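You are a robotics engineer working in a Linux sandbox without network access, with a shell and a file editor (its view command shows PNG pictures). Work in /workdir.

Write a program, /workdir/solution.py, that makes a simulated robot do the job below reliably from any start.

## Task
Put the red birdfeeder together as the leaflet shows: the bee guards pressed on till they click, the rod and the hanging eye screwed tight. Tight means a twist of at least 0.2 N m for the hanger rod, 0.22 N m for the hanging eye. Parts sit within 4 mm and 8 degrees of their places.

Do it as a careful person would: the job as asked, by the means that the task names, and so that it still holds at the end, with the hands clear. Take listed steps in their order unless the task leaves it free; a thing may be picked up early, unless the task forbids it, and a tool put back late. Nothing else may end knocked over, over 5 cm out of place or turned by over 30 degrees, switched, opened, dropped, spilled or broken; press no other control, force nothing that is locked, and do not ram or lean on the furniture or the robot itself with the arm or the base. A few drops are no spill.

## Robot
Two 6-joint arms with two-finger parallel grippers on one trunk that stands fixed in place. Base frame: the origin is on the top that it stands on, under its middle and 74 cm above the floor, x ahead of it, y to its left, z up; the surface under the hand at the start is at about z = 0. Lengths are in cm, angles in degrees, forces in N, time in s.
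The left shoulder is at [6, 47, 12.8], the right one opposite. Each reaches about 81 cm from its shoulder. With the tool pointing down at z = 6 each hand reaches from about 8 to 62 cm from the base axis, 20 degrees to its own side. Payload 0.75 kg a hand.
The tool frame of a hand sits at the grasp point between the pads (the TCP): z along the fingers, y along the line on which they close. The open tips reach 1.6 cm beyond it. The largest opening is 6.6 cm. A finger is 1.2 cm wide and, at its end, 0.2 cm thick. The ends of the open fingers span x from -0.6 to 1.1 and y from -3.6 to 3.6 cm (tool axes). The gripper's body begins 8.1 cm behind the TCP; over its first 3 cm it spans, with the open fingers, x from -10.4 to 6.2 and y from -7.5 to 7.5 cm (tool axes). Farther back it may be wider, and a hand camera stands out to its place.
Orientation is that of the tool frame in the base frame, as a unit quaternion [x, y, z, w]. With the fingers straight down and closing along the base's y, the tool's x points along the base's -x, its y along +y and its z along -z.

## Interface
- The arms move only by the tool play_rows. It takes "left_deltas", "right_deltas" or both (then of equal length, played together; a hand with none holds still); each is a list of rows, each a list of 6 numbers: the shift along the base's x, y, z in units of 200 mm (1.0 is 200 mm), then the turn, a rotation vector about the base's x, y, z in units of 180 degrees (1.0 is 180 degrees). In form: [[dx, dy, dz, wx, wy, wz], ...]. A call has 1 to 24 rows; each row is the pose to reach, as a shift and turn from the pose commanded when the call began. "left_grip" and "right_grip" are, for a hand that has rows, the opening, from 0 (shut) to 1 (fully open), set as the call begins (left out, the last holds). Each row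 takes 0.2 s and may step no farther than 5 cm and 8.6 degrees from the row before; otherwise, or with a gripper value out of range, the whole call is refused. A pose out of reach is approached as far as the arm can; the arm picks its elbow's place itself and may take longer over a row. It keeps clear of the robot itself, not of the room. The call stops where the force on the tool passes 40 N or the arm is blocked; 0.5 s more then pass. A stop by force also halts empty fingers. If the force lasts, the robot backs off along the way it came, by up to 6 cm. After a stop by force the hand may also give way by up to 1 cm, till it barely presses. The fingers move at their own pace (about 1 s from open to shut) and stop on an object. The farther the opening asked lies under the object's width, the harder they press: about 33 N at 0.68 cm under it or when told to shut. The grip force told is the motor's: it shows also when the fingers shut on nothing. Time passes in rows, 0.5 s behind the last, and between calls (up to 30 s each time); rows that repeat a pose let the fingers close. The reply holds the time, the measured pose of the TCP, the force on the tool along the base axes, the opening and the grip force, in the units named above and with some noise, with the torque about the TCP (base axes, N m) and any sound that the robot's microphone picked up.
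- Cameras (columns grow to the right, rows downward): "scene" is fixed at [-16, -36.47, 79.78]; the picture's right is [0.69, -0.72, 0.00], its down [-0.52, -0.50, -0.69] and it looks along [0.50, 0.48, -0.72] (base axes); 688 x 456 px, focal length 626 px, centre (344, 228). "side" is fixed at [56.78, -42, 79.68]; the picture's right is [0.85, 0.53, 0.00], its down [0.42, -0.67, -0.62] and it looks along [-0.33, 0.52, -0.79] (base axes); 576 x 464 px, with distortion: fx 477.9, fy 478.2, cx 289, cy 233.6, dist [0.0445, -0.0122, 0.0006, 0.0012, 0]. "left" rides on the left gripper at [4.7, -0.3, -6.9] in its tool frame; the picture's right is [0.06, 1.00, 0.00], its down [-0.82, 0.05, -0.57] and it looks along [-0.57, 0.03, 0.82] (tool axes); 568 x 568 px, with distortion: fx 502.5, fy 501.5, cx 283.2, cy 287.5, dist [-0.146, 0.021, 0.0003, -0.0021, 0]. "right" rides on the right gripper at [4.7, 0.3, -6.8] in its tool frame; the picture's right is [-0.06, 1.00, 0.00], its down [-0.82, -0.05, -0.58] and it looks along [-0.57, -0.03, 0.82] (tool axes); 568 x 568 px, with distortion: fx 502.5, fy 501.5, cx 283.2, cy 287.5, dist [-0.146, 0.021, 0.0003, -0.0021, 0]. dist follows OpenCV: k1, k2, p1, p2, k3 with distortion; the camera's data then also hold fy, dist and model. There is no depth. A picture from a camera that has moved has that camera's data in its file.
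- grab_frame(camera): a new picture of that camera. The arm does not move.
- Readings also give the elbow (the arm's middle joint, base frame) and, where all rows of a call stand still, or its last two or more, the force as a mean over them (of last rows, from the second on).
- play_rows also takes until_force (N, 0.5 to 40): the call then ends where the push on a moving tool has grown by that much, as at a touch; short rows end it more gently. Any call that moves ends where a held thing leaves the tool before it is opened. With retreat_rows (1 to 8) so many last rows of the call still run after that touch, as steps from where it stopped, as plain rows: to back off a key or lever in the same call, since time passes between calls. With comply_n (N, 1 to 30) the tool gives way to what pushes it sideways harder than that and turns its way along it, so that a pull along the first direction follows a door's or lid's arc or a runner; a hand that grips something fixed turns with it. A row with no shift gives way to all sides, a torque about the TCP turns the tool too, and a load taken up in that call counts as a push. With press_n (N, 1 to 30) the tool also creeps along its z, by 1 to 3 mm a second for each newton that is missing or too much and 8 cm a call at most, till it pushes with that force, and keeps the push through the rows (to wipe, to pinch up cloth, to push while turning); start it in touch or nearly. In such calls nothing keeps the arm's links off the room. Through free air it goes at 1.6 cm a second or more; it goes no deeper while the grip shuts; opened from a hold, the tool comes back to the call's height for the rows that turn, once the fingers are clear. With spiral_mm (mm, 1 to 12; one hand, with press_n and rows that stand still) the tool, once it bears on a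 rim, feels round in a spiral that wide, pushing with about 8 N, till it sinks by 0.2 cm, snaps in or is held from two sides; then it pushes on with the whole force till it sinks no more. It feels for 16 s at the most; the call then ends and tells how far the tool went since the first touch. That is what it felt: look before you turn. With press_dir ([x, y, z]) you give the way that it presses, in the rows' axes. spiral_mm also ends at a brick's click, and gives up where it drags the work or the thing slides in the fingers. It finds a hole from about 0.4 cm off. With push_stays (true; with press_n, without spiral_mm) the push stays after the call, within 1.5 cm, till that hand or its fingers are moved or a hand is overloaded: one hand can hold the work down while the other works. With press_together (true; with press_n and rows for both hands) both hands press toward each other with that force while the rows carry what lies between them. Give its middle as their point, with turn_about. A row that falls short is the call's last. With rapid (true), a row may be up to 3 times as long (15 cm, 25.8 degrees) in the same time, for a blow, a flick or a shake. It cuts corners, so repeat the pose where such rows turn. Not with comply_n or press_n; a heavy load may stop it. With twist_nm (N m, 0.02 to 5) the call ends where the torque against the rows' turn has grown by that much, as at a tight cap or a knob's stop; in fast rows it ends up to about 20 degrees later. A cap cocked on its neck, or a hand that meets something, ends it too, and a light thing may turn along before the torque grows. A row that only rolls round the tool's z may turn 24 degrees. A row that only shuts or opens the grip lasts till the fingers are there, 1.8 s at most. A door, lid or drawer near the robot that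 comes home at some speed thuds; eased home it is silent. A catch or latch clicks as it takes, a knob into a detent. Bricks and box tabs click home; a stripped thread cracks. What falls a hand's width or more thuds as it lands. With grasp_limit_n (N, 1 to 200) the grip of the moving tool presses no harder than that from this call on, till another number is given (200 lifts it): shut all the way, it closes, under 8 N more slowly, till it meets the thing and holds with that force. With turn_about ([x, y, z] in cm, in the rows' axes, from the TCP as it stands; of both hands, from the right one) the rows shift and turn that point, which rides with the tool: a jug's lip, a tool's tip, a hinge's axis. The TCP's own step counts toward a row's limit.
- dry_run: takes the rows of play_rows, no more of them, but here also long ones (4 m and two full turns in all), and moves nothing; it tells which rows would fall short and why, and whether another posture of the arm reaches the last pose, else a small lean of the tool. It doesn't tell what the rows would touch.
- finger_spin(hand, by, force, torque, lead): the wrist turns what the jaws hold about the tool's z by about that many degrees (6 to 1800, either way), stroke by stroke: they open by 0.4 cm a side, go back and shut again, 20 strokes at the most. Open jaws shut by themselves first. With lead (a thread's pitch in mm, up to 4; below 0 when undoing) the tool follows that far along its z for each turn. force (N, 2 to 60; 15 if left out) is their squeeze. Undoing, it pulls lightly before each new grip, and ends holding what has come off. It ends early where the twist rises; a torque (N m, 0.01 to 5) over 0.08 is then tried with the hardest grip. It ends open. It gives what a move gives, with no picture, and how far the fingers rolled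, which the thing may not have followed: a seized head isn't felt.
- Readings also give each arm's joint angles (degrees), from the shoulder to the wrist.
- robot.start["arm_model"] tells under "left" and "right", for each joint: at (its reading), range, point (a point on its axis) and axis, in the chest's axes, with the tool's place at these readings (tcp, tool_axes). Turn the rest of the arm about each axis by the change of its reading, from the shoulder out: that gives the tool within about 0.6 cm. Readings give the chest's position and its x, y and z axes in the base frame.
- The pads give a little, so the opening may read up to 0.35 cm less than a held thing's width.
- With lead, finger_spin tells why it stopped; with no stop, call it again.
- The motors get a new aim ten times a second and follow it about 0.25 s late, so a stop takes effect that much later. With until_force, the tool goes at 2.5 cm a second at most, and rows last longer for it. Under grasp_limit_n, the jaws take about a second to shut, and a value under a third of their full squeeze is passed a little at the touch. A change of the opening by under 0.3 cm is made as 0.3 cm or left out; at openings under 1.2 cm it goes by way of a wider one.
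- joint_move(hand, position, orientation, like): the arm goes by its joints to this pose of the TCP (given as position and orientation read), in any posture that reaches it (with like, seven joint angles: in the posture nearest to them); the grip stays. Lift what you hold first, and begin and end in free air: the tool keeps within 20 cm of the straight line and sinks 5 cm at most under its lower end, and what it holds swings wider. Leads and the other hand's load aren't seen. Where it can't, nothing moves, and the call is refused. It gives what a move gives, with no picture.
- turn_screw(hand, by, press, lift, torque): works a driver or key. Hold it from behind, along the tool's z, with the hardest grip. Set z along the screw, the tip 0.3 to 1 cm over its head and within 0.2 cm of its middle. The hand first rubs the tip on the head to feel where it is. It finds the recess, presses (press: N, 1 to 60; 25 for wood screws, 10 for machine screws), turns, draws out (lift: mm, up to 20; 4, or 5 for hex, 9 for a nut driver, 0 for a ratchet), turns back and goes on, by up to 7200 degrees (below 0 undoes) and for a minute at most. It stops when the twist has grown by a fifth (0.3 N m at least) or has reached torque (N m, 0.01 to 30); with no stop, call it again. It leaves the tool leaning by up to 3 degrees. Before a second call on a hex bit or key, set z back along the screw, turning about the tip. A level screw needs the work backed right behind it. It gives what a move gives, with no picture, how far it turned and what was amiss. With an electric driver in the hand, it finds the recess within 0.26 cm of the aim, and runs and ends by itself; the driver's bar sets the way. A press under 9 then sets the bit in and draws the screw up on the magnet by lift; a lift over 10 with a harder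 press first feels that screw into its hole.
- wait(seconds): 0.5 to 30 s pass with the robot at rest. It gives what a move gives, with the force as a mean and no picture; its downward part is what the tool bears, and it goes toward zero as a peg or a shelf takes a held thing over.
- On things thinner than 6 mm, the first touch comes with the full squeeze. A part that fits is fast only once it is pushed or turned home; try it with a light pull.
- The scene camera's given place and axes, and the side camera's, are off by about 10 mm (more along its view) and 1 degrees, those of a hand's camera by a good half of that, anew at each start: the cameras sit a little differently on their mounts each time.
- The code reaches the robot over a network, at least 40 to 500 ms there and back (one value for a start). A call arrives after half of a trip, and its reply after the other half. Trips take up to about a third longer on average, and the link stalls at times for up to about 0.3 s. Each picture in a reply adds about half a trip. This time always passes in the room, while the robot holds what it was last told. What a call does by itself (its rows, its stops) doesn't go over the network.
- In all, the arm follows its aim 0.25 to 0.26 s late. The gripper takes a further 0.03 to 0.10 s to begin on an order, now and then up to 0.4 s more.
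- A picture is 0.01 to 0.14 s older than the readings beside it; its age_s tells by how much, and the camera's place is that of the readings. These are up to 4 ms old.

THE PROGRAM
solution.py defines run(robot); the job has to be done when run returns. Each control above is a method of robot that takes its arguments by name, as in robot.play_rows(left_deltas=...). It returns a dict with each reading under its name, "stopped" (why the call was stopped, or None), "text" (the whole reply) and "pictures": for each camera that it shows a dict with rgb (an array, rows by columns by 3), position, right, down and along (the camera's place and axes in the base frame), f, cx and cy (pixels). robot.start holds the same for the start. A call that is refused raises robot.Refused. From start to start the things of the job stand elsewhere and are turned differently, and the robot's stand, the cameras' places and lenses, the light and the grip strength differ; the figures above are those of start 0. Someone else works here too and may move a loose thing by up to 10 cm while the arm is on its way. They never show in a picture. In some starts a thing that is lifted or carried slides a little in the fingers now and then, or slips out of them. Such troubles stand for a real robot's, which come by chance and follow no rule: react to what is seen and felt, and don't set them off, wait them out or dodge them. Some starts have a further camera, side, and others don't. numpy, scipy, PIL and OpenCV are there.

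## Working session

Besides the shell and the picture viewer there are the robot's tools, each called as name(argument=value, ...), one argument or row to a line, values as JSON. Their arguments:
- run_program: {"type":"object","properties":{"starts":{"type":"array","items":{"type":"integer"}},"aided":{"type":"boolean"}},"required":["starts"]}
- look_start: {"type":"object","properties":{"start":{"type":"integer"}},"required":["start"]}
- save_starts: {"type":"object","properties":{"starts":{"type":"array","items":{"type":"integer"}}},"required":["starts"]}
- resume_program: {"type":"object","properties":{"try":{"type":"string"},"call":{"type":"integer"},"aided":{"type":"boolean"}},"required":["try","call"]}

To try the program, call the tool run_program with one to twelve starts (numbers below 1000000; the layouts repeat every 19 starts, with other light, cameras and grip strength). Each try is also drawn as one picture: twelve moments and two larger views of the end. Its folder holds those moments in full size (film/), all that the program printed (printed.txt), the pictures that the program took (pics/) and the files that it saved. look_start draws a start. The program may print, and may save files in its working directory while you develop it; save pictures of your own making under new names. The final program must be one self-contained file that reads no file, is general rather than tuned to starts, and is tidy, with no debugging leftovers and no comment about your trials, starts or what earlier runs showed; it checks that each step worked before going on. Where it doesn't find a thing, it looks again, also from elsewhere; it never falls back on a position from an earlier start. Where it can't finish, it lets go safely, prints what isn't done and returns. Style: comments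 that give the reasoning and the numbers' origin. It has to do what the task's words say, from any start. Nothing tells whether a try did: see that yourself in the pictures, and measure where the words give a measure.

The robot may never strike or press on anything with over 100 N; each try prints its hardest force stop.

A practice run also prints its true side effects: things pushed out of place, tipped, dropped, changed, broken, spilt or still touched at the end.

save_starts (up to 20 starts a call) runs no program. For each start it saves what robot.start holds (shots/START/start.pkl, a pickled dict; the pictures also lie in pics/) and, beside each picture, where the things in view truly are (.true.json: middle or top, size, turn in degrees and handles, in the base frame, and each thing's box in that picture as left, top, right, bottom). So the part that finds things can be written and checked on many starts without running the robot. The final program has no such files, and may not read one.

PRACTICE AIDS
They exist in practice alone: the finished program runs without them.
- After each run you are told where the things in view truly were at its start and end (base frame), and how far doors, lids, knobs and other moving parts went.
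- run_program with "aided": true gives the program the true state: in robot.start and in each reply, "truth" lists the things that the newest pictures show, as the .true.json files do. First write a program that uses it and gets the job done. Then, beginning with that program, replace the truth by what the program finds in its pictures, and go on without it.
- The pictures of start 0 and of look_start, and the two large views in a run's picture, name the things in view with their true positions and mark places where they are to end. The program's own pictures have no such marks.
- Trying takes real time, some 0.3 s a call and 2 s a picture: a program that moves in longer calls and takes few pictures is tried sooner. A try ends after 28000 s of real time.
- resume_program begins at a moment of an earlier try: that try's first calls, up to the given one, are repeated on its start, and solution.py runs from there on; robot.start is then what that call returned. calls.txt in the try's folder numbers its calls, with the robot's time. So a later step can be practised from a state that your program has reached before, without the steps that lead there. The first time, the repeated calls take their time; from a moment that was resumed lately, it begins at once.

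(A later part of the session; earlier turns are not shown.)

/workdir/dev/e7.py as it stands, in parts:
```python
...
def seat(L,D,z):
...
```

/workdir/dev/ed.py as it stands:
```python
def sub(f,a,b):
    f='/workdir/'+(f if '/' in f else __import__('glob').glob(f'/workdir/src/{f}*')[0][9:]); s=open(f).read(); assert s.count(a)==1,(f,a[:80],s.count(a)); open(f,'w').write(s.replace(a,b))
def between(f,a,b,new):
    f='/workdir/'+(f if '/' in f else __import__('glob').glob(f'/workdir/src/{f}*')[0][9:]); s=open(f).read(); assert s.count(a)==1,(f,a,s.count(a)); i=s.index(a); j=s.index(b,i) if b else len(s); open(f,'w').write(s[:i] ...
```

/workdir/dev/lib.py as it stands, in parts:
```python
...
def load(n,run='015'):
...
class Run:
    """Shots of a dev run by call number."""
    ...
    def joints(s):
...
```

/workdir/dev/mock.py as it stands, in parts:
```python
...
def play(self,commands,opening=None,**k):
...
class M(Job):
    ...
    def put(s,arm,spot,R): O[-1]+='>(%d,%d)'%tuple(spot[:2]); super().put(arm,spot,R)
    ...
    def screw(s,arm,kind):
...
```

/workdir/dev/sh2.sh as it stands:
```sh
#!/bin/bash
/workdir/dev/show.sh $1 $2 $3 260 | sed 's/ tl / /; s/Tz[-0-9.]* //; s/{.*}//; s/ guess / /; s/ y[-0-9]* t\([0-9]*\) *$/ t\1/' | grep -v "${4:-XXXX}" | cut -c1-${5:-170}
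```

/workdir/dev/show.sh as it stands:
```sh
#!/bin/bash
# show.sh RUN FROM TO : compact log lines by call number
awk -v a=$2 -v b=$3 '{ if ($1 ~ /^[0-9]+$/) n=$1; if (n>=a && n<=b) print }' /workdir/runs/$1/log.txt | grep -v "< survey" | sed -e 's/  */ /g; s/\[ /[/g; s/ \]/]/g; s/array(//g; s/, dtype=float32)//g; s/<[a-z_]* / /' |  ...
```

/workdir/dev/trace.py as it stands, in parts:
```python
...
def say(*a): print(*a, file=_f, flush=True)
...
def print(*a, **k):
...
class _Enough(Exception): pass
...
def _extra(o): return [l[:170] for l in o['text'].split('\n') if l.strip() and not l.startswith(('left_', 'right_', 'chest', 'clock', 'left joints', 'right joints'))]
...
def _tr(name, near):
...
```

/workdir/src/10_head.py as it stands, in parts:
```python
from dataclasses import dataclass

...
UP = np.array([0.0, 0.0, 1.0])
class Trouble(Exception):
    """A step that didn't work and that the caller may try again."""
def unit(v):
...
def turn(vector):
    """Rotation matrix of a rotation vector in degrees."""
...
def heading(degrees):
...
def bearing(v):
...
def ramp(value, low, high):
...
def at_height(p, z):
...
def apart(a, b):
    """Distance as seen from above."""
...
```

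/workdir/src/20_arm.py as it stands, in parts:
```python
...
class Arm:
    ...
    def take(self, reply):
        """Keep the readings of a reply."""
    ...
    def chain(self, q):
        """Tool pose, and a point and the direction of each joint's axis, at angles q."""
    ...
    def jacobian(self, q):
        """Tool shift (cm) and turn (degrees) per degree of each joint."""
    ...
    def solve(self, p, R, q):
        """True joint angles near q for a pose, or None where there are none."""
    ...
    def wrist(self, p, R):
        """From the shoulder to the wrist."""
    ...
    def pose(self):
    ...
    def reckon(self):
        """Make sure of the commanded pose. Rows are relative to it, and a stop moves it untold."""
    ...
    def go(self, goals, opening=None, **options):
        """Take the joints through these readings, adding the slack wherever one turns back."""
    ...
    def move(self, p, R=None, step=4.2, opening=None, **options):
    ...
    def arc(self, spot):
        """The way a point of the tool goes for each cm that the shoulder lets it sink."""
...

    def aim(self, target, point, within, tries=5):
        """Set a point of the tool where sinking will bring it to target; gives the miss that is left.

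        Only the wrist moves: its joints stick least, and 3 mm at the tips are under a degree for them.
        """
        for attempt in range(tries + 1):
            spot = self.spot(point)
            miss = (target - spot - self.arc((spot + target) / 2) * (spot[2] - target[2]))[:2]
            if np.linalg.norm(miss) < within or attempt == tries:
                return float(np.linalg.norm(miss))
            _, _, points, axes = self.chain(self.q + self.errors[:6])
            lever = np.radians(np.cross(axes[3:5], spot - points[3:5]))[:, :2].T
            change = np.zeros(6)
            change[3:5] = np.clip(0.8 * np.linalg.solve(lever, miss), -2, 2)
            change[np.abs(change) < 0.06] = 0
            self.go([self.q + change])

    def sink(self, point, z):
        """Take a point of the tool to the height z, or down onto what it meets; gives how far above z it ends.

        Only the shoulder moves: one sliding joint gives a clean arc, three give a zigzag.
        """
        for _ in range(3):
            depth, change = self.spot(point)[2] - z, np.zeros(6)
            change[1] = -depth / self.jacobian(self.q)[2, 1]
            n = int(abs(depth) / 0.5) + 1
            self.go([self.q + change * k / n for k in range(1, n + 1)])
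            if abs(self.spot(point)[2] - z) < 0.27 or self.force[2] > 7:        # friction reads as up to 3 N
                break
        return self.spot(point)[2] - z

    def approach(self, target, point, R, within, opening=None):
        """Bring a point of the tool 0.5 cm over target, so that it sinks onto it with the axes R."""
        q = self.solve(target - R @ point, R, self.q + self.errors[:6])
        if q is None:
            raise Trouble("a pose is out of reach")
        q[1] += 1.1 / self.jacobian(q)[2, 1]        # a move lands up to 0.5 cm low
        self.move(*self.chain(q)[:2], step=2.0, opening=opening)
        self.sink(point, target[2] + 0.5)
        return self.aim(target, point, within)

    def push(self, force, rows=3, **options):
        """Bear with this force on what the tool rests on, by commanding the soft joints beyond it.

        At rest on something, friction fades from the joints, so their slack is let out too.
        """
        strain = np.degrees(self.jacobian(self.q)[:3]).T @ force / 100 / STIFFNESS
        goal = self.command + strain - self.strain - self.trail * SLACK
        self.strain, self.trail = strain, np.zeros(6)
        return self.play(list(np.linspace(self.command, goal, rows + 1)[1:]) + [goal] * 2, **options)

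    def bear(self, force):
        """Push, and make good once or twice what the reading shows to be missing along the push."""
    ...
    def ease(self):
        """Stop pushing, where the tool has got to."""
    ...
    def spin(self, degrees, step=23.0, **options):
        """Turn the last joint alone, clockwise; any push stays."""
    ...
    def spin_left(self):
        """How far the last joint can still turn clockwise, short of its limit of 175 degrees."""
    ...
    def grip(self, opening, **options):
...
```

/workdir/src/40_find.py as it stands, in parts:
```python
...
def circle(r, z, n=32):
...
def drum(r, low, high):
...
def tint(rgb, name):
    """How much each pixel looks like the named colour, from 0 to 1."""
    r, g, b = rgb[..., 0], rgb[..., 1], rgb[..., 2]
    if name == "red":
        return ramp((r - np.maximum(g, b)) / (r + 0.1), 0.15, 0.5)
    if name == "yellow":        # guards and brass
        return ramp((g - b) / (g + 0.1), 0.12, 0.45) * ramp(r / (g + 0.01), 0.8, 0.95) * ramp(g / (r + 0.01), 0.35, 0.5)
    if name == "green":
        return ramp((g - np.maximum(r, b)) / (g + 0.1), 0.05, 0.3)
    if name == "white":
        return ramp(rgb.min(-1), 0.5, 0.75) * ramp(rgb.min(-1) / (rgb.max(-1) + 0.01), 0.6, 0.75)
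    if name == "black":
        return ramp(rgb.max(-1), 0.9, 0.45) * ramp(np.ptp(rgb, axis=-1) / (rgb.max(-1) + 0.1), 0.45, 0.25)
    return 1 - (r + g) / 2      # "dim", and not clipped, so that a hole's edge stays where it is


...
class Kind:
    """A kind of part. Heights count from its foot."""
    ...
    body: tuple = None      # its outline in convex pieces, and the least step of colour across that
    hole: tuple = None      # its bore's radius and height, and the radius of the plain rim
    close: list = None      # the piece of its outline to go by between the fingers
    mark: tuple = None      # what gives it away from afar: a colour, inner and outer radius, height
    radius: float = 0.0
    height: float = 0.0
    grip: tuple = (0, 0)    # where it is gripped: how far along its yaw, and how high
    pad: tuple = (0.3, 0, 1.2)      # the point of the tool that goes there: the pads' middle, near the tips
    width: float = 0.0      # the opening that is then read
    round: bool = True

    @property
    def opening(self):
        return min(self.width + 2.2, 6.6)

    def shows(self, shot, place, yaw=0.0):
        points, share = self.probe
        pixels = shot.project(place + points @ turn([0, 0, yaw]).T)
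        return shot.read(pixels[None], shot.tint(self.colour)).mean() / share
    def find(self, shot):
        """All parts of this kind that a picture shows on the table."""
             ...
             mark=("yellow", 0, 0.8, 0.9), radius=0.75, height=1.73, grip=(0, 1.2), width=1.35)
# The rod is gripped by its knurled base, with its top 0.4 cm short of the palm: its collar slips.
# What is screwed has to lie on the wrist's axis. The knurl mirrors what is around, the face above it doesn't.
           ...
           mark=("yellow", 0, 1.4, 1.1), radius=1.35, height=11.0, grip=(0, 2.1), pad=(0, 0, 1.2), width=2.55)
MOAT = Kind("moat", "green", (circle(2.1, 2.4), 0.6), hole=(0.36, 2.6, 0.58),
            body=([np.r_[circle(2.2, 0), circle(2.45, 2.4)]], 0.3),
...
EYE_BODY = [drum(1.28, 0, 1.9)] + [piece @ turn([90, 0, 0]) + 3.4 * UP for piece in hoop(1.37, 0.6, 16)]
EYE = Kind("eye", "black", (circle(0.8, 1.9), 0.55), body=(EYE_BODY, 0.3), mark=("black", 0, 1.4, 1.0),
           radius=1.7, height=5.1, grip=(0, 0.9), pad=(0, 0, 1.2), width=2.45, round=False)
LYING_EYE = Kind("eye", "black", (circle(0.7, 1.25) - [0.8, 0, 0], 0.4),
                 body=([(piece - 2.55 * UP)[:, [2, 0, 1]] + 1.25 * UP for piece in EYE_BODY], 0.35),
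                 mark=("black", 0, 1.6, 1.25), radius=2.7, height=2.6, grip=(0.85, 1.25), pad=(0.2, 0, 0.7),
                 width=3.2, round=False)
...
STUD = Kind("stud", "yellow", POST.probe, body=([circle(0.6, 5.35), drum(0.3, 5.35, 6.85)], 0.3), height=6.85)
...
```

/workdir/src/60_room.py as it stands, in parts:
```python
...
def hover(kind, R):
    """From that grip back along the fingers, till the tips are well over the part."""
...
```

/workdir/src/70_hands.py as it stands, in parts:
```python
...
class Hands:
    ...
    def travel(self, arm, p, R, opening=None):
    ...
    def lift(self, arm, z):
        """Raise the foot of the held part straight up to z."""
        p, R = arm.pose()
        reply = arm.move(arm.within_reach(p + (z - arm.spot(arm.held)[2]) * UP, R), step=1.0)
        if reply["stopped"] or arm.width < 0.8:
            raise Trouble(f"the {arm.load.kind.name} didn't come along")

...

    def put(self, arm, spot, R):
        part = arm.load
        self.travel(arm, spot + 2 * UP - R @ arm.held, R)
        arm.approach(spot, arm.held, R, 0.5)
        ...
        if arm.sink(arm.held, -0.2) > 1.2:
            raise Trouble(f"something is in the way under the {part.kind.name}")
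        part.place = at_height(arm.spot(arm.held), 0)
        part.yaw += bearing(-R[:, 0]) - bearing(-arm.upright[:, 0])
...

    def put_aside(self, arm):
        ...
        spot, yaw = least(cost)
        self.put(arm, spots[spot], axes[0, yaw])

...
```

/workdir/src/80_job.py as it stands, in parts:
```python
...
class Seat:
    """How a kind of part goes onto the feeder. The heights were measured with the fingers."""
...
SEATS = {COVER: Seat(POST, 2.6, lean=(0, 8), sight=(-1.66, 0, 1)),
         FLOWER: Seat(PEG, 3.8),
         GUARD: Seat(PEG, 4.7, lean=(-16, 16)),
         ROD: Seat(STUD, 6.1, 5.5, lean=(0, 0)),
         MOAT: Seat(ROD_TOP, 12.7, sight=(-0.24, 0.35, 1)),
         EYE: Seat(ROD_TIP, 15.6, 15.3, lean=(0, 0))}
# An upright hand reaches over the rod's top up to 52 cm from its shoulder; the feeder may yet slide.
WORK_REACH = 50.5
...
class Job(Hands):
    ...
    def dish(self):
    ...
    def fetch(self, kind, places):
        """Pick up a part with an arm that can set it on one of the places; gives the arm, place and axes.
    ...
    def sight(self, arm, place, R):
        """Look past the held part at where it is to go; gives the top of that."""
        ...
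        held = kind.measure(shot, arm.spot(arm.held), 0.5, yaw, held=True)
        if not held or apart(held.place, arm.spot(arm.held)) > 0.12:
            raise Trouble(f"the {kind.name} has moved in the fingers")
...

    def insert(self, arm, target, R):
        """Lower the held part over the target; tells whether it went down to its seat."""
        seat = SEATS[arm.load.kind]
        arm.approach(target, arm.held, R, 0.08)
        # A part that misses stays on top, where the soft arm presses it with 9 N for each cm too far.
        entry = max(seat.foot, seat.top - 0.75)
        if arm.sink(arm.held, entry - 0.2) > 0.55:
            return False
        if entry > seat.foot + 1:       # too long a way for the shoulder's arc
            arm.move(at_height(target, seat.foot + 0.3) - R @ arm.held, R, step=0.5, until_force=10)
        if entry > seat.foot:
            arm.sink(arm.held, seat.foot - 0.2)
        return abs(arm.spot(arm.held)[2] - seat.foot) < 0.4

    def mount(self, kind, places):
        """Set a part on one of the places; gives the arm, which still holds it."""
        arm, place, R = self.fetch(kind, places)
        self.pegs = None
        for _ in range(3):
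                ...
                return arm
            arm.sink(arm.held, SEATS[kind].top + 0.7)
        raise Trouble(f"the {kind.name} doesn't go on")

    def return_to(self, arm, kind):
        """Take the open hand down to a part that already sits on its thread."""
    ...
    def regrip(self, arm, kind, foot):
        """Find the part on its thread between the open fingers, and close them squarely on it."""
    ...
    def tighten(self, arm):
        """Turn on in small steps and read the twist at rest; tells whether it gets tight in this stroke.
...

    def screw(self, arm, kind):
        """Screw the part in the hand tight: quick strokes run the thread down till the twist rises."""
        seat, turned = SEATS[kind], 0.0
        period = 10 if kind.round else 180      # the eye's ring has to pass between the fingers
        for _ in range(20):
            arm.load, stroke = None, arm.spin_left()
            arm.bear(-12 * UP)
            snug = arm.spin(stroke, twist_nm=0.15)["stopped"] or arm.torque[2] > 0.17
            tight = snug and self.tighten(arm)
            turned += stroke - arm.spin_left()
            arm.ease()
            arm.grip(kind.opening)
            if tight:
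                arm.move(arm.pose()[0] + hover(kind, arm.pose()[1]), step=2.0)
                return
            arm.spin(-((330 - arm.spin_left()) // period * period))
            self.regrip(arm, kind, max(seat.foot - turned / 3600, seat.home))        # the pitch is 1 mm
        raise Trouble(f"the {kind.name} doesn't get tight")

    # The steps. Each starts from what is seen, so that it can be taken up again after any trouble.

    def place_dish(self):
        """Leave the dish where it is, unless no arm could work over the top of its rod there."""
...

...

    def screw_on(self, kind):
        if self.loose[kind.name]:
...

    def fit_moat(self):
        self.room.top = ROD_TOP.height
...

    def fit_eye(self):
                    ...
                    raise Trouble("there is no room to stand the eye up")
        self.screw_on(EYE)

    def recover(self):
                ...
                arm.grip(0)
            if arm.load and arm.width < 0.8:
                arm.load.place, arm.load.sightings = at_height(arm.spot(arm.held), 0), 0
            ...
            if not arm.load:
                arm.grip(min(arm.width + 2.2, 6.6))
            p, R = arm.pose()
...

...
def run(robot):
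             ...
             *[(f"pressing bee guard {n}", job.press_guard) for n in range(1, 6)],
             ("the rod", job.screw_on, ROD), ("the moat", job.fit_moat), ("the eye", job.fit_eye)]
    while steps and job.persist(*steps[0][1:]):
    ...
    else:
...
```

```bash
cd /workdir/dev && cat > t43.py <<'E'
from lib import *
def show(run,c0,c1):
    r=Run(run); print(run)
    for j in r.joints():
        if c0<=j['call']<=c1:
            print(j['call'],j['who'][:8].ljust(8),'dc',j['c1']-j['c0'],'dq',j['q1']-j['q0'],'lag',j['c1']-j['q1'],'F',j['F'],'dt%.1f'%(j['t1']-j['t0']))
a=sys.argv[1:]
while a: show('018_start'+a[0],int(a[1]),int(a[2])); a=a[3:]
E
python3 t43.py 28 146 153 23 142 148 21 192 198 21 108 113
```

```text
018_start28
146 approach dc [ 0.45 -4.78  9.19  0.38 -7.14  0.77] dq [ 0.3 -2.6  7.5  0.1 -6.2  0.9] lag [ 0.07 -2.56  0.25  0.29 -0.42 -0.08] F [3.9 6.1 0. ] dt1.5
147 sink<app dc [0.   1.46 0.   0.   0.   0.  ] dq [ 0.  -0.2  0.4  0.3 -0.3  0. ] lag [ 0.07 -0.9  -0.15 -0.01 -0.12 -0.08] F [-0.5 -1.3  0.6] dt1.0
148 sink<app dc [0.   0.33 0.   0.   0.   0.  ] dq [ 0.   0.   0.4  0.  -0.4  0. ] lag [ 0.07 -0.57 -0.55 -0.01  0.28 -0.08] F [1.5 1.5 0.1] dt1.0
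149 aim<appr dc [0.   0.   0.   0.   0.37 0.  ] dq [0.  0.  0.1 0.  0.3 0.2] lag [ 0.07 -0.57 -0.65 -0.01  0.35 -0.28] F [0.3 1.7 0.9] dt1.0
150 aim<appr dc [ 0.   0.   0.   0.  -0.4  0. ] dq [ 0.   0.1  0.  -0.1  0.3  0. ] lag [ 0.07 -0.67 -0.65  0.09 -0.35 -0.28] F [-1.8 -4.7  0.3] dt1.0
151 aim<appr dc [ 0.    0.    0.    0.   -0.34  0.  ] dq [ 0.   0.1  0.   0.1 -0.2 -0.1] lag [ 0.07 -0.77 -0.65 -0.01 -0.49 -0.18] F [-1.8 -3.9  0.4] dt1.0
152 aim<appr dc [ 0.    0.    0.   -0.37 -0.24  0.  ] dq [ 0.1  0.   0.  -0.1 -0.4  0. ] lag [-0.03 -0.77 -0.65 -0.28 -0.33 -0.18] F [-1.4 -2.9  0.3] dt1.0
153 sink<ins dc [0.   1.35 0.   0.   0.   0.  ] dq [ 0.   0.6 -0.4 -0.2 -0.5  0. ] lag [-0.03 -0.02 -0.25 -0.08  0.17 -0.18] F [-1.7 -4.2  7.5] dt1.5
018_start23
142 approach dc [-0.62 -4.7   7.24 -0.6  -4.36  0.4 ] dq [-0.2 -3.1  6.7 -0.7 -4.2  0.6] lag [-0.31 -2.21  0.3   0.07 -0.4   0.13] F [ 3.2 -4.8 -0.8] dt1.6
143 sink<app dc [0.   1.43 0.   0.   0.   0.  ] dq [-0.1  0.   0.4  0.1 -0.3  0. ] lag [-0.21 -0.79 -0.1  -0.03 -0.1   0.13] F [ 0.4 -1.5  0.4] dt1.0
144 aim<appr dc [0.   0.   0.   0.81 0.56 0.  ] dq [0.  0.  0.2 0.4 0.5 0. ] lag [-0.21 -0.79 -0.3   0.38 -0.04  0.13] F [-0.2  0.7 -0.4] dt1.1
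145 aim<appr dc [ 0.    0.    0.    0.24 -0.5   0.  ] dq [ 0.   0.1  0.   0.4 -0.1  0. ] lag [-0.21 -0.89 -0.3   0.22 -0.43  0.13] F [-0.5  1.1 -0.5] dt1.2
146 aim<appr dc [ 0.   0.   0.   0.  -0.2  0. ] dq [ 0.   0.   0.   0.  -0.3  0. ] lag [-0.21 -0.89 -0.3   0.22 -0.33  0.13] F [ 0.6 -0.9 -0.3] dt1.1
147 sink<ins dc [0.   1.71 0.   0.   0.   0.  ] dq [ 0.   0.5  0.1  0.1 -0.4  0.1] lag [-0.21  0.32 -0.4   0.12  0.07  0.03] F [-1.1  1.8  6.2] dt1.4
148 sink<ins dc [0.   1.16 0.   0.   0.   0.  ] dq [-0.1  0.1 -0.2  0.2  0.1  0. ] lag [-0.11  1.38 -0.2  -0.08 -0.03  0.03] F [-2.4  4.5 15.7] dt1.3
018_start21
192 approach dc [ 0.6  -4.83  6.81 -0.72 -3.79  0.66] dq [ 0.3 -3.3  6.3 -0.5 -3.3  0.3] lag [ 0.36 -2.08  0.31 -0.21 -0.37  0.3 ] F [ 3.7 -2.4 -1.1] dt1.7
193 sink<app dc [0.   1.82 0.   0.   0.   0.  ] dq [ 0.   0.1  0.6  0.  -0.6  0. ] lag [ 0.36 -0.36 -0.29 -0.21  0.23  0.3 ] F [0.3 0.1 0.2] dt1.2
194 aim<appr dc [ 0.    0.    0.    0.87 -0.11  0.  ] dq [0.1 0.2 0.  0.4 0.2 0.1] lag [ 0.26 -0.56 -0.29  0.26 -0.08  0.2 ] F [-1.3  1.2  0. ] dt1.1
195 aim<appr dc [ 0.    0.    0.    0.15 -0.17  0.  ] dq [0.  0.2 0.  0.4 0.  0. ] lag [ 0.26 -0.76 -0.29  0.01 -0.26  0.2 ] F [-1.4  1.3 -0.8] dt1.0
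196 aim<appr dc [ 0.    0.    0.   -0.43 -0.17  0.  ] dq [ 0.   0.   0.  -0.4 -0.3  0.3] lag [ 0.26 -0.76 -0.29 -0.02 -0.13 -0.1 ] F [ 0.1  0.4 -0.9] dt1.0
197 sink<ins dc [0.   1.85 0.   0.   0.   0.  ] dq [ 0.   0.7 -0.4  0.   0.1  0. ] lag [ 0.26  0.39  0.11 -0.02 -0.23 -0.1 ] F [-2.3  3.2 11.7] dt1.4
198 sink<mou dc [ 0.   -1.94  0.    0.    0.    0.  ] dq [0. 0. 0. 0. 0. 0.] lag [ 0.26 -1.56  0.11 -0.02 -0.23 -0.1 ] F [ 2.3 -2.3 -0.6] dt1.2
018_start21
108 approach dc [ 0.62  0.26  3.52 -0.25 -4.9   0.45] dq [ 0.6  0.   3.5  0.  -4.6  0.3] lag [ 0.29 -0.97 -0.13  0.05 -0.29  0.19] F [ 2.5 -1.8 -0.4] dt1.4
109 sink<app dc [0.   1.02 0.   0.   0.   0.  ] dq [ 0.1  0.3  0.2 -0.1 -0.4  0.2] lag [ 0.19 -0.25 -0.33  0.15  0.11 -0.01] F [ 1.4 -0.8  1.7] dt1.3
110 sink<app dc [0.   0.61 0.   0.   0.   0.  ] dq [0.  0.7 0.  0.  0.  0.1] lag [ 0.19 -0.34 -0.33  0.15  0.11 -0.11] F [ 0.4 -1.   1.1] dt1.0
111 aim<appr dc [ 0.    0.    0.   -0.22 -0.14  0.  ] dq [ 0.   0.1  0.   0.   0.  -0.1] lag [ 0.19 -0.44 -0.33 -0.07 -0.03 -0.01] F [-0.9  1.   0.3] dt1.0
112 aim<appr dc [ 0.    0.    0.   -0.31 -0.19  0.  ] dq [ 0.   0.1  0.  -0.3 -0.2 -0.1] lag [ 0.19 -0.54 -0.33 -0.09 -0.02  0.09] F [-0.1 -0.8  0.5] dt1.1
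113 sink<ins dc [0.   1.54 0.   0.   0.   0.  ] dq [ 0.   0.4 -0.1  0.   0.1  0. ] lag [ 0.19  0.6  -0.23 -0.09 -0.12  0.09] F [-3.2  4.7 12.4] dt1.4
```

```bash
cd /workdir/dev && python3 - <<'E'
from ed import *
sub('40','''        return ramp(rgb.max(-1), 0.9, 0.45) * ramp(np.ptp''','''        # On a logarithmic scale it stands out as well in the hand's own shadow as in the light.
        return ramp(np.log(rgb.max(-1) + 0.02), -0.1, -1.3) * ramp(np.ptp''')
E
cat > x1.py <<'E'
def _wiggle(arm, target, amp, tw, n=16):
    spot = arm.spot(arm.held)
    _, _, points, axes = arm.chain(arm.q + arm.errors[:6])
    lever = np.radians(np.cross(axes[3:5], spot - points[3:5]))[:, :2].T
    cmds = []
    for k in range(1, n + 1):
        change = np.zeros(6)
        change[3:5] = np.linalg.solve(lever, (target - spot)[:2] + amp * min(k / 8, 1, (n - k) / 2) * heading(55 * k)[:2])
        change[5] = tw * np.sin(k * np.pi / 2) * (k < n)
        cmds.append(arm.command + change)
    arm.play(cmds)
def _mount(self, kind, places):
    arm, place, R = self.fetch(kind, places); seat = SEATS[kind]
    for off, how in TRIALS:
        t0 = self.sight(arm, place, R); place = at_height(t0, 0)
        target = t0 + turn([0, 0, bearing(-R[:, 0])]) @ np.array([*off, 0])
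        arm.approach(target, arm.held, R, 0.1)
        entry = max(seat.foot, seat.top - 0.75)
        arm.sink(arm.held, entry - 0.2)
        res = lambda: ((arm.spot(arm.held) - t0) @ turn([0, 0, bearing(-R[:, 0])]), 'F%.0f' % arm.force[2])
        a = res(); c0 = _S['clock']
        if a[0][2] > -0.4:
            if how == 'spiral':
                o = arm.robot.play_rows(**{arm.side + '_deltas': [[0] * 6] * 2}, press_n=8, spiral_mm=3, press_dir=[0, 0, -1]); arm.take(o)
                say(*_extra(o)); b = res()
                arm.command = arm.q + arm.sag; arm.trail = np.zeros(6); arm.reckon()
            else:
                _wiggle(arm, target, *how); b = res()
            say('TRIAL', off, how, *a, '=>', *b, '%.0fs' % (_S['clock'] - c0), 'w%.2f' % arm.width, _tr(kind.name, t0), _tr('dish', t0))
        else: say('TRIAL', off, 'direct', *a)
        arm.sink(arm.held, seat.top + 0.7); arm.sink(arm.held, seat.top + 0.7)
    raise _Enough()
Job.mount = _mount
TRIALS = [(o, h) for o in [(0.2, 0), (-0.2, 0), (0, 0.2)] for h in [(0.25, 7), (0.45, 7), (0, 7), 'spiral']]
E
cd ..; EXTRA="$(cat dev/x1.py)" ./build.sh resume 018_start21 8; ls runs/018_start21 | head -30; sed -n 90,100p runs/018_start21/calls.txt | cut -c1-150
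```

```text
calls.txt
film
film.png
joints.pkl
log.txt
pics
printed.txt
shots.pkl
solution.py
start.pkl
state_00_0.z
state_01_37.z
state_02_40.z
state_03_63.z
state_08_96.z
state_13_169.z
state_18_179.z
state_19_275.z
state_20_297.z
state_21_429.z
90 154.3 s play_rows
91 155.9 s play_rows
92 157.1 s play_rows
93 158.5 s play_rows
94 160.0 s play_rows
95 162.1 s play_rows
96 162.4 s grab_frame
97 165.1 s play_rows
98 166.1 s joint_move
99 166.3 s grab_frame
100 167.7 s play_rowsresume from call 96
```

resume_program(
  try="018_start21",
  call=96,
  aided=true,
)

```text
start 21: the program ran to its end; ended at 407 s after 188 calls; force stops 0; side effects: hf guard3 is still touched; picture: runs/019_start21/film.png
truly, at the start (base frame, cm): nectar dish middle [33.9, 16.2, 3.4], turned -91.0 degrees; feeder cover middle [26.8, 39.5, 1.5], turned 95.0 degrees; feeder flower middle [12.1, 11.0, 0.7], turned -159.0 degrees; feeder flower middle [25.2, -10.2, 0.7], turned -69.0 degrees; feeder flower middle [21.0, 1.3, 0.7], turned -84.0 degrees; feeder flower middle [16.6, -10.1, 0.7], turned 29.0 degrees; feeder flower middle [52.3, -2.3, 0.7], turned -8.0 degrees; ant moat middle [39.5, 50.4, 1.3], turned 84.0 degrees; bee guard middle [29.2, -22.4, 0.9], turned -17.0 degrees; bee guard middle [15.7, 5.5, 0.9], turned 27.0 degrees; bee guard middle [20.2, 14.9, 0.9], turned -82.0 degrees; bee guard middle [31.9, -4.8, 0.9], turned 33.0 degrees; bee guard middle [50.9, 4.2, 0.9], turned -161.0 degrees; hanger rod middle [50.5, 30.4, 5.5], turned 114.0 degrees; hanging eye middle [49.3, 21.4, 1.2], turned -89.0 degrees; foam sieve middle [24.0, -28.0, 1.4], turned -90.0 degrees
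truly, at the end (base frame, cm): nectar dish middle [33.7, 16.5, 3.4], turned -95.0 degrees; feeder cover middle [33.7, 16.6, 4.1], turned 57.0 degrees; feeder flower middle [12.1, 11.0, 0.7], turned -159.0 degrees; feeder flower middle [37.8, 13.9, 4.5], turned -47.0 degrees; feeder flower middle [21.0, 1.3, 0.7], turned -84.0 degrees; feeder flower middle [16.6, -10.1, 0.7], turned 29.0 degrees; feeder flower middle [45.8, 1.8, 0.7], turned -4.0 degrees; ant moat middle [39.5, 50.4, 1.3], turned 84.0 degrees; bee guard middle [29.2, -22.4, 0.9], turned -17.0 degrees; bee guard middle [15.7, 5.5, 0.9], turned 27.0 degrees; bee guard middle [20.2, 14.9, 0.9], turned -82.0 degrees; bee guard middle [38.0, 13.9, 7.1], turned 51.0 degrees; bee guard middle [48.5, 14.3, 0.9], turned -172.0 degrees; hanger rod middle [50.5, 30.4, 5.5], turned 114.0 degrees; hanging eye middle [49.3, 21.4, 1.2], turned -89.0 degrees; juicer base middle [34.0, -58.0, 7.6], turned -90.0 degrees
```

```bash
cd /workdir; grep -B1 "TRIAL" runs/019_start21/log.txt | grep -v "^--\|^  [0-9]" | cut -c1-250
```

```text
TRIAL (0.2, 0) (0.25, 7) [0.35 0.05 0.11] F10 => [0.42 0.04 0.06] F9 4s w1.36 T[38.5 13.8  5.4] y-160 t5 T[33.7 16.3  0. ] y-91 t0
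TRIAL (0.2, 0) (0.45, 7) [ 0.25  0.08 -0.06] F9 => [ 0.22 -0.08 -0.63] F6 4s w1.36 T[38.2 13.8  4.6] y-158 t11 T[33.8 16.3  0. ] y-92 t0
TRIAL (0.2, 0) direct [ 0.03  0.02 -0.65] F7
TRIAL (0.2, 0) direct [ 0.08  0.02 -0.64] F7
TRIAL (0.2, 0) (0.25, 7) [ 0.12  0.03 -0.14] F11 => [ 0.2  -0.15 -0.69] F4 4s w1.39 T[38.5 13.2  4.7] y47 t4 T[34.4 16.2  0. ] y-96 t0
TRIAL (0.2, 0) direct [ 0.09  0.03 -0.64] F4
TRIAL (0.2, 0) direct [ 0.08 -0.03 -0.67] F2
TRIAL (0.2, 0) direct [-0.03  0.02 -0.66] F5
TRIAL (-0.2, 0) (0.25, 7) [-0.08 -0.06  0.13] F13 => [-0.27 -0.11 -0.67] F6 4s w1.39 T[38.2 13.2  4.7] y48 t5 T[34.1 16.3  0. ] y-97 t0
TRIAL (-0.2, 0) direct [-0.16  0.01 -0.65] F1
TRIAL (-0.2, 0) direct [-0.18 -0.01 -0.7 ] F6
the left tool went since the first touch: [0.3, -0.13, -0.03]
TRIAL (-0.2, 0) spiral [-0.21  0.02  0.06] F10 => [0.07 0.13 0.03] F9 18s w1.39 T[37.9 13.7  5.5] y48 t1 T[33.8 16.4  0. ] y-96 t0
TRIAL (0, 0.2) direct [-0.2   0.15 -0.71] F4
TRIAL (0, 0.2) direct [-0.18  0.07 -0.73] F6
TRIAL (0, 0.2) direct [ 0.02  0.14 -0.73] F3
TRIAL (0, 0.2) direct [-0.12  0.07 -0.72] F4
```

```bash
cd /workdir/dev
python3 - <<'E'
from ed import *
between('20','    def aim(self','    def sink(self','''    def wrist_step(self, spot, shift):
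        """The turn of the two wrist joints that shifts a spot of the tool so far across."""
        _, _, points, axes = self.chain(self.q + self.errors[:6])
        lever = np.radians(np.cross(axes[3:5], spot - points[3:5]))[:, :2].T
        return np.r_[0, 0, 0, np.linalg.solve(lever, shift[:2]), 0]

    def aim(self, target, point, within):
        """Set a point of the tool where sinking will bring it to target.

        Only the wrist moves: its joints stick least, and 3 mm at the tips are under a degree for them.
        """
        for _ in range(4):
            spot = self.spot(point)
            miss = target - spot - self.arc((spot + target) / 2) * (spot[2] - target[2])
            if np.linalg.norm(miss) < within:
                break
            change = np.clip(0.8 * self.wrist_step(spot, miss), -2, 2)
            self.go([self.q + np.where(abs(change) < 0.06, 0, change)])

    def wiggle(self, target, point):
        """Work a point that bears on a rim round target, so that it drops in. Twisting to and fro
        uses up the friction, which would otherwise drag the light feeder along."""
        spot, commands = self.spot(point), []
        for k in range(1, 17):
            change = self.wrist_step(spot, target - spot + 0.35 * min(k / 8, (16 - k) / 2, 1) * heading(55 * k))
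            change[5] = 7 * np.sin(k * np.pi / 2)
            commands.append(self.command + change)
        self.play(commands)

''')
sub('20','''        return self.aim(target, point, within)''','''        self.aim(target, point, within)''')
between('80','    def insert(self','    def mount(self','''    def insert(self, arm, target, R):
        """Lower the held part over the target; tells whether it went down to its seat."""
        def lower(z):       # a part that catches stays up, where the soft arm presses it with 9 N for each cm too far
            if arm.sink(arm.held, z - 0.2) > 0.55:
                arm.wiggle(target, arm.held)
            return abs(arm.spot(arm.held)[2] - z) < 0.4

        seat = SEATS[arm.load.kind]
        arm.approach(target, arm.held, R, 0.1)
        if seat.top - seat.foot > 1:
            lower(seat.top - 0.75)
            if arm.spot(arm.held)[2] > seat.top - 0.4:
                return False
        if seat.top - seat.foot > 2:        # too long a way for the shoulder's arc
            arm.move(at_height(target, seat.foot + 0.3) - R @ arm.held, R, step=0.5, until_force=10)
        return lower(seat.foot)

''')
sub('80','arm.sink(arm.held, SEATS[kind].top + 0.7)','arm.sink(arm.held, SEATS[kind].top + 1.2)')
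sub('80','arm.spot(arm.held)) > 0.12:','arm.spot(arm.held)) > 0.15:')
E
cat > t44.py <<'E'
from lib import *
import collections
for n in range(19,31):
    A,S,T=load(n); eye=[t for t in T if t['name']=='hanging eye'][0]; out=[]
    for K in (LYING_EYE,EYE):
        tp=[];fp=[]
        for s in S:
            for p in K.find(s): (tp if apart(p.place,eye['centre'])<2 else fp).append((round(p.fit,2),*np.round(p.place[:2]).astype(int).tolist()))
        out.append('TP %s FP %s'%([t[0] for t in tp],fp))
    print(n,' | '.join(out))
E
OMP_NUM_THREADS=1 python3 t44.py; cd ..;  grep -B8 "moved in the fingers" runs/018_start30/log.txt | grep "MEAS\|PRINT" | cut -c1-200
```

```text
19 TP [0.59, 0.6, 0.48, 0.56, 0.61] FP [] | TP [0.39, 0.35] FP [(0.35, 23, -38)]
20 TP [0.48, 0.47] FP [] | TP [0.31] FP []
21 TP [0.49, 0.51, 0.52] FP [] | TP [] FP [(0.34, 22, -38)]
22 TP [0.55, 0.5, 0.5, 0.51, 0.53, 0.4, 0.58] FP [] | TP [0.37] FP []
23 TP [0.51, 0.5, 0.48, 0.6] FP [] | TP [0.32] FP [(0.31, 23, -37)]
24 TP [0.58, 0.59, 0.58] FP [] | TP [0.3, 0.41, 0.37] FP [(0.34, 22, -38)]
25 TP [0.44, 0.59, 0.54] FP [] | TP [0.31] FP []
26 TP [0.66, 0.65, 0.63, 0.56, 0.5, 0.57, 0.54, 0.57, 0.55] FP [] | TP [0.31, 0.38, 0.37, 0.37] FP [(0.36, 31, -12)]
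27 TP [0.44, 0.45, 0.5, 0.5, 0.51] FP [] | TP [] FP [(0.32, 22, -38)]
28 TP [0.47, 0.55] FP [] | TP [0.36] FP [(0.32, 23, -38)]
29 TP [0.59, 0.57, 0.6, 0.55, 0.6, 0.52, 0.51, 0.48, 0.61] FP [] | TP [0.35, 0.32] FP [(0.37, 38, -14)]
30 TP [0.58, 0.51, 0.45, 0.5, 0.62] FP [] | TP [0.35, 0.31] FP [(0.32, 23, -42)]
  MEAS 151 pick<fetch rod held guess [39.98 20.51 -0.  ] -> [0.   0.02]  body:0.73 probe:1.61 T[40.  20.8  0. ] y80 t0
  MEAS 154 sight<mount rod held guess [32.9   3.67  7.98] -> [-0.31  0.51]  body:0.28 probe:0.53 T[33.   3.9  5.8] y67 t1
PRINT 154 Trouble: the rod has moved in the fingers.
```

```bash
cd /workdir; dev/sh2.sh 018_start30 150 172 " aim \|approach\|sink " 190 | grep -v "^ MEAS.*regard"; dev/sh2.sh 018_start28 357 366 " aim \|approach\|sink " 250; grep -h "held thing" runs/018_start28/log.txt | cut -c150-500
```

```text
 150 218 l grip [40.01 20.49 3.23] [0.8 -0.] y-45 F [0.1 0.5 1.9] w2.64 
 MEAS 151 pick rod held [39.98 20.51 -0.] -> [0. 0.02] body:0.73 probe:1.61 T[40. 20.8 0.] t0
 152 219 l lift [40.04 20.42 5.33] [0.9 -0.1] y-45 F [0.5 -0.7 -2.] w2.26 foot [40.04 20.48 2.1] T[40.4 21. 0.] t1
> sight 152 left [31.94 5.07 -0.] lean0
 153 222 l travel [32.95 3.56 11.26] [-0.2 0.] y-60 F [-0.1 0.8 -1.2] w0.90 foot [32.9 3.64 8.04] T[33. 3.9 5.9] t1
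 MEAS 154 sight rod held [32.9 3.67 7.98] -> [-0.31 0.51] body:0.28 probe:0.53 T[33. 3.9 5.8] t1
PRINT 154 Trouble: the rod has moved in the fingers.
> recover 154
 155 223 l grip [32.94 3.57 11.2] [-0.3 0.2] y-60 F [0. 0.8 0.] w0.90 foot [32.89 3.65 7.98] T[33. 3.9 5.8] t1
 156 224 l recover [32.94 3.55 12.68] [-0.4 0.4] y-60 F [-1. 0.8 -1.9] w0.90 foot [32.88 3.64 9.46] T[33. 3.9 7.3] t1
> put 157 left [26. 16. 0.] lean0
 158 228 l travel [26.16 15.88 5.46] [0.3 -0.4] y-60 F [-0.3 -0.7 0.3] w0.90 foot [26.14 15.93 2.23] T[26.1 16.3 0.1] t2
 162 233 l grip [27.23 16.13 3.75] [1. -0.6] y-60 F [0.4 10.6 38.7] w2.78 foot [27.24 16.17 0.52] T[26.2 16.2 0.] t0
 163 235 l release [25.16 15.65 11.65] [-1.6 1.9] y-61 F [0.4 -0.2 -1.3] w2.90 
> pick 163 left rod[26.36 15.67 0.] lean0
 164 236 l travel [26.5 15.63 14.15] [-0.1 -0.1] y-60 F [-0.6 -0.6 0.4] w6.60 
 MEAS 166 pick rod [26.36 15.67 0.] -> [-0.89 0.35] body:0.83 probe:1.66 T[25.5 16.2 0.] t0
 170 242 l grip [25.29 16.08 3.17] [-0.4 0.5] y-60 F [0.2 2.1 4.1] w2.60 
 MEAS 171 pick rod held [25.47 16.03 0.] -> [-0.08 -0.07] body:0.76 probe:1.67 T[25.4 16.2 0.] t0
 172 244 l lift [25.32 16.03 5.25] [-0.4 0.2] y-60 F [-0.3 0. -4.1] w2.60 foot [25.41 15.88 2.08] T[25.4 16.2 2.1] t0
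> sight 172 left [31.94 5.07 -0.] lean0
 358 534 l grip [36.72 37.11 2.94] [-0.5 0.1] y-14 F [-0.7 0.4 4.1] w4.80 
 MEAS 359 pick moat held [36.49 37.1 -0.] -> [0.03 0.02] held:0.82 T[36.2 37.1 0.] t0
 360 535 l lift [36.65 37.21 5.04] [-0.5 0.4] y-14 F [-0.3 0.2 -2.5] w4.80 foot [36.47 37.23 2.13] T[36.2 37.2 2.1] t0
> sight 360 left [33.76 7.6 0.] lean0
 361 538 l travel [34.17 25.41 10.7] [-0.7 0.3] y-43 F [-2.6 2.2 -0.6] w0.00 foot [34. 25.51 7.8] T[34.7 30.1 0.] y75 t0 stopped in row 7 (left hand): the held thing left the tool; the commanded pose is now the measured one
PRINT 361 Trouble: the left arm was stopped on its way.
> recover 361
 362 539 l grip [34.13 25.3 10.7] [-0.8 0.1] y-43 F [0. -1.2 0.1] w0.00 foot [33.95 25.39 7.79] T[34.7 30.1 0.] t0
 363 540 l grip [34.16 25.35 10.7] [-0.6 0.4] y-43 F [0. -0.4 0.] w2.20 
 364 541 l recover [33.98 25.47 11.81] [-1. 0.5] y-43 F [0.2 -0.1 -2.1] w2.20 
> search 365 moat [33.95 25.39 0.]
 366 544 l travel [34.84 24.7 19.32] [-17.3 16.4] y-45 F [-3.7 2.4 -1.5] w6.56 
> pick 367 left moat[34.84 30.14 -0.] lean0
topped in row 7 (left hand): the held thing left the tool; the commanded pose is now the measured one
```

```bash
cd /workdir/dev && python3 - <<'E'
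from ed import *
sub('10','from dataclasses import dataclass','from dataclasses import dataclass, replace')
between('20','    def sink(self','    def push(self','''    def sink(self, point, z):
        """Take a point of the tool to the height z, or down onto what it meets; gives how far above z it ends.

        Only the shoulder moves: one sliding joint gives a clean arc, three give a zigzag. The soft
        arm presses with 9 N for each cm too far, so 1.6 cm at a time need no stop on force.
        """
        for _ in range(3 + int(abs(self.spot(point)[2] - z) / 1.6)):
            depth, change = min(self.spot(point)[2] - z, 1.6), np.zeros(6)
            change[1] = -depth / self.jacobian(self.q)[2, 1]
            n = int(abs(depth) / 0.5) + 1
            self.go([self.q + change * k / n for k in range(1, n + 1)])
            if abs(self.spot(point)[2] - z) < 0.27 or self.force[2] > 7 and depth > 0:        # friction reads as up to 3 N
                break
        return self.spot(point)[2] - z

    def above(self, target, point, R, height):
        """The pose from which a point of the tool sinks by height onto target, and ends with the axes R."""
        p = target - R @ point
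        raised = turn(unit(np.cross(self.wrist(p, R), UP)) * np.degrees(height / apart(target, self.shoulder)))
        return self.shoulder + raised @ (p - self.shoulder), raised @ R

    def approach(self, target, point, R, within, opening=None):
        """Bring a point of the tool 0.5 cm over target, ready to sink. A move alone may land that much too low."""
        self.move(*self.above(target, point, R, 1.1), step=2.0, opening=opening)
        self.sink(point, target[2] + 0.5)
        self.aim(target, point, within)

''')
sub('40','''    width: float = 0.0      # the opening that is then read
''','''    width: float = 0.0      # the opening that is then read
    wider: float = 2.2      # and how much more the fingers open to pass
''')
sub('40','return min(self.width + 2.2, 6.6)','return min(self.width + self.wider, 6.6)')
between('40','# The rod is gripped by its knurled','MOAT = Kind','''# The rod's knurled base mirrors what is around it, the face on top of that doesn't.
ROD = Kind("rod", "yellow", (np.r_[circle(1, 2.2, 8), circle(0.6, 7.2, 8)], 0.6), close=[circle(1.32, 2.08)],
           body=([drum(1.3, 0, 2.2), drum(0.4, 2.2, 6.8), drum(0.9, 6.8, 7.2), drum(0.3, 7.2, 11.0)], 0.4),
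           mark=("yellow", 0, 1.4, 1.1), radius=1.35, height=11.0, grip=(0, 4.0), width=0.85, wider=3.8)
# It is carried by its shaft, but only the knurl takes the twist. The tips just get there, with the
# rod's top 0.4 cm short of the palm. What is screwed has to lie on the wrist's axis.
KNURL = replace(ROD, grip=(0, 2.1), pad=(0, 0, 1.2), width=2.55, wider=2.2)
''')
sub('40','body=(EYE_BODY, 0.3)','body=(EYE_BODY, 0.42)')
sub('70','''        if reply["stopped"] or arm.width < 0.8:''','''        if reply["stopped"] or abs(arm.width - arm.load.kind.width) > 0.35:''')
sub('70','arm.grip(min(arm.width + 2.2, 6.6))','arm.grip(min(arm.width + kind.wider, 6.6))')
between('70','    def put(self','        part.place = at_height(arm.spot','''    def put(self, arm, spot, R, slid=0.0):
        """Put down what the hand holds, which may hang lower than it did by up to slid."""
        part = arm.load
        self.travel(arm, *arm.above(spot, arm.held, R, 2 + slid))
        # The soft arm turns 0.2 cm too far into 2 N, which stands the part squarely on the table.
        if arm.sink(arm.held, -0.2) > 1.2 + slid:
            raise Trouble(f"something is in the way under the {part.kind.name}")
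''')
sub('70','self.put(arm, spots[spot], axes[0, yaw])','self.put(arm, spots[spot], axes[0, yaw], slid=min(kind.height - kind.grip[1], 3))')
sub('80','ROD: Seat(STUD, 6.1, 5.5, lean=(0, 0))','ROD: Seat(STUD, 6.1, 5.5, lean=(0, 0), sight=(-0.21, 0, 1))')
sub('80','''# An upright hand reaches over''','''SEATS[KNURL] = SEATS[ROD]
# An upright hand reaches over''')
between('80','    def screw(self','    # The steps.','''    def screw(self, arm, kind):
        """Screw a part tight that sits on its thread: quick strokes run it down till the twist rises."""
        seat, turned = SEATS[kind], 0.0
        period = 10 if kind.round else 180      # the eye's ring has to pass between the fingers
        arm.load = None
        arm.grip(kind.opening)
        for _ in range(20):
            arm.spin(-((330 - arm.spin_left()) // period * period))
            self.regrip(arm, kind, max(seat.foot - turned / 3600, seat.home))        # the pitch is 1 mm
            stroke = arm.spin_left()
            arm.bear(-12 * UP)
            snug = arm.spin(stroke, twist_nm=0.15)["stopped"] or arm.torque[2] > 0.17
            tight = snug and self.tighten(arm)
            turned += stroke - arm.spin_left()
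            arm.ease()
            arm.grip(kind.opening)
            if tight:
                arm.move(arm.pose()[0] + hover(kind, arm.pose()[1]), step=2.0)
                return
        raise Trouble(f"the {kind.name} doesn't get tight")

''')
between('80','    def screw_on(self','    def fit_moat','''    def screw_on(self, kind, handle):
        if self.loose[kind.name]:
            self.mount(kind, self.dish.place[None])
        else:
            self.return_to(self.main, handle)
        self.screw(self.busy, handle)

''')
sub('80','self.screw_on(EYE)','self.screw_on(EYE, EYE)')
sub('80','job.screw_on, ROD)','job.screw_on, ROD, KNURL)')
sub('80','if arm.load and arm.width < 0.8:','if arm.load and arm.width < 0.4:')
E
cat mock.py | head -70
```

```text
# kinematic dry run of the planner on the true layouts
from lib import *
from lay import layout
import lib, time, traceback
K={'nectar dish':DISH,'feeder cover':COVER,'feeder flower':FLOWER,'bee guard':GUARD,'hanger rod':ROD,'ant moat':MOAT,'hanging eye':LYING_EYE}
class Refused(Exception): pass
def play(self,commands,opening=None,**k):
    if opening is not None: self.width=opening if opening>0 else J.want
    q0=self.command
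    for q in commands:
        n=int(np.abs(q-q0).max()/4)+1
        for s in range(1,n+1): check(self,q0+(q-q0)*s/n)
        q0=q
    self.command=np.array(commands[-1]); self.q=self.command.copy(); self.read_p,self.read_R=self.chain(self.q)[:2]
    ST['rows']+=len(commands)+3
    return dict(stopped=None,text='heard: snap')
def check(arm,q):
    p,R=arm.chain(q)[:2]; sh=hand(arm.width); P=p+sh[:,:3]@R.T; r=sh[:,3]
    for t in CL:
        c=np.array(t['centre'])
        if 'leaflet' in t['name']:
            n=heading(t['yaw']+90); u=(P-c)@n+9.65; v=abs((P-c)@np.cross(UP,n))-21
            g=np.maximum.reduce([P[:,2]/1.73-u-r,v-r,P[:,2]-26.5]).min()
        else: g=np.maximum(np.hypot(*(P-c)[:,:2].T)-min(t['size'][:2])/2-r,P[:,2]-t['size'][2]).min()
        if g<ST['gap'][0]: ST["gap"]=(round(float(g),1),t['name'],ST['step'])
    g=(np.hypot(*P[:,:2].T)-3-r).min()
    if g<ST['mast'][0]: ST["mast"]=(round(float(g),1),ST['step'])
    ST['q5']=min(ST['q5'],abs(q[4]))
Arm.play=play; Arm.reckon=lambda s:None; Arm.look=lambda s:None; Arm.bear=lambda s,f:None; Arm.push=lambda s,f:(setattr(s,'clicks',s.clicks+1),dict(stopped=None))[1]; Kind.shows=lambda *a:2
lib.SLACK[:]=0; CH=Room.chart; Room.chart=lambda s,x:None
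Kind.measure=lambda s,shot,g,reach,yaw=None,held=False:Part(s,np.array(g,float),yaw or 0.)
def lean_of(R): return int(round(-np.degrees(np.arcsin(R[2,0]))))
class M(Job):
    def survey(s):
        for a in s.arms: s.rest(a)
        for t in T:
            if t['name'] in K and all(apart(p.place,t['centre'])>1 for p in s.room.parts): s.room.parts.append(Part(K[t['name']],at_height(t['centre'],0),t['yaw']-90,1,2))
        s.state=np.zeros(5,int)
        if N<12: CH(s.room,[x for x in load(N+19)[1] if x.tag=='s'])
        else:
            g=np.mgrid[LOW[0]:HIGH[0]:CELL,LOW[1]:HIGH[1]:CELL,:1].transpose(1,2,3,0)[:,:,0]; s.room.bare[:]=1
            for t in CL:
                d=g-t['centre']
                if 'leaflet' in t['name']: n=heading(t['yaw']+90); s.room.bare[(d@n>-9.65)&(abs(d@np.cross(UP,n))<21)]=0
                else: s.room.bare[np.hypot(d[...,0],d[...,1])<min(t['size'][:2])/2]=0
            CH(s.room,[])
        for k in s.kinds: assert len(s.known(k))==s.loose[k.name],k.name
    def inspect(s,arm):
        s.regard(arm,s.dish.place+5*UP,22); s.pegs=s.dish.place+circle(5,0,5)@turn([0,0,17*N]).T,s.state.copy()
    def pick(s,arm,part,R):
        s.want=part.kind.width; ST['step']=part.kind.name; O.append('%s%s%s'%(arm.side[0].upper(),part.kind.name[:2],'%+d'%lean_of(R) if lean_of(R) else '')); ST['n']+=1; super().pick(arm,part,R)
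    def put(s,arm,spot,R): O[-1]+='>(%d,%d)'%tuple(spot[:2]); super().put(arm,spot,R)
    def insert(s,arm,t,R):
        if arm.load.kind in(FLOWER,GUARD): s.state[np.linalg.norm(s.dish.place+circle(5,0,5)@turn([0,0,17*N]).T-t,axis=1).argmin()]+=1
        return super().insert(arm,t,R)
    def screw(s,arm,kind):
        arm.spin(arm.spin_left()); arm.spin(-330); arm.spin(165); s.release(arm)
    def persist(s,step,*a):
        try: step(*a); return True
        except Trouble as e: O.append('TROUBLE '+str(e)); traceback.print_exc(limit=-3) if len(sys.argv)==2 else 0; return False
def mk(robot):
    global J; J=M(robot); return J
lib.Job=mk
for N in [int(a) for a in sys.argv[1:]] or range(19):
    T=layout(N); CL=[t for t in T if t['name'] not in K]; O=[]; ST=dict(gap=(99,),mast=(99,),step='',rows=0,n=0,q5=99)
    if not any('leaflet' in t['name'] for t in CL): ST['noleaf']=1
    t0=time.time(); lib.print=lambda *a:None
    try: lib.run(types.SimpleNamespace(start=pickle.load(open(f'/workdir/shots/{N}/start.pkl','rb')),Refused=Refused))
    except AssertionError as e: O.append('missing %s'%e)
    print(N,ST['n'],ST['gap'],ST['mast'],'q5 %d'%ST['q5'],ST['rows'],'%.0fs'%(time.time()-t0),*O,flush=True)
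```

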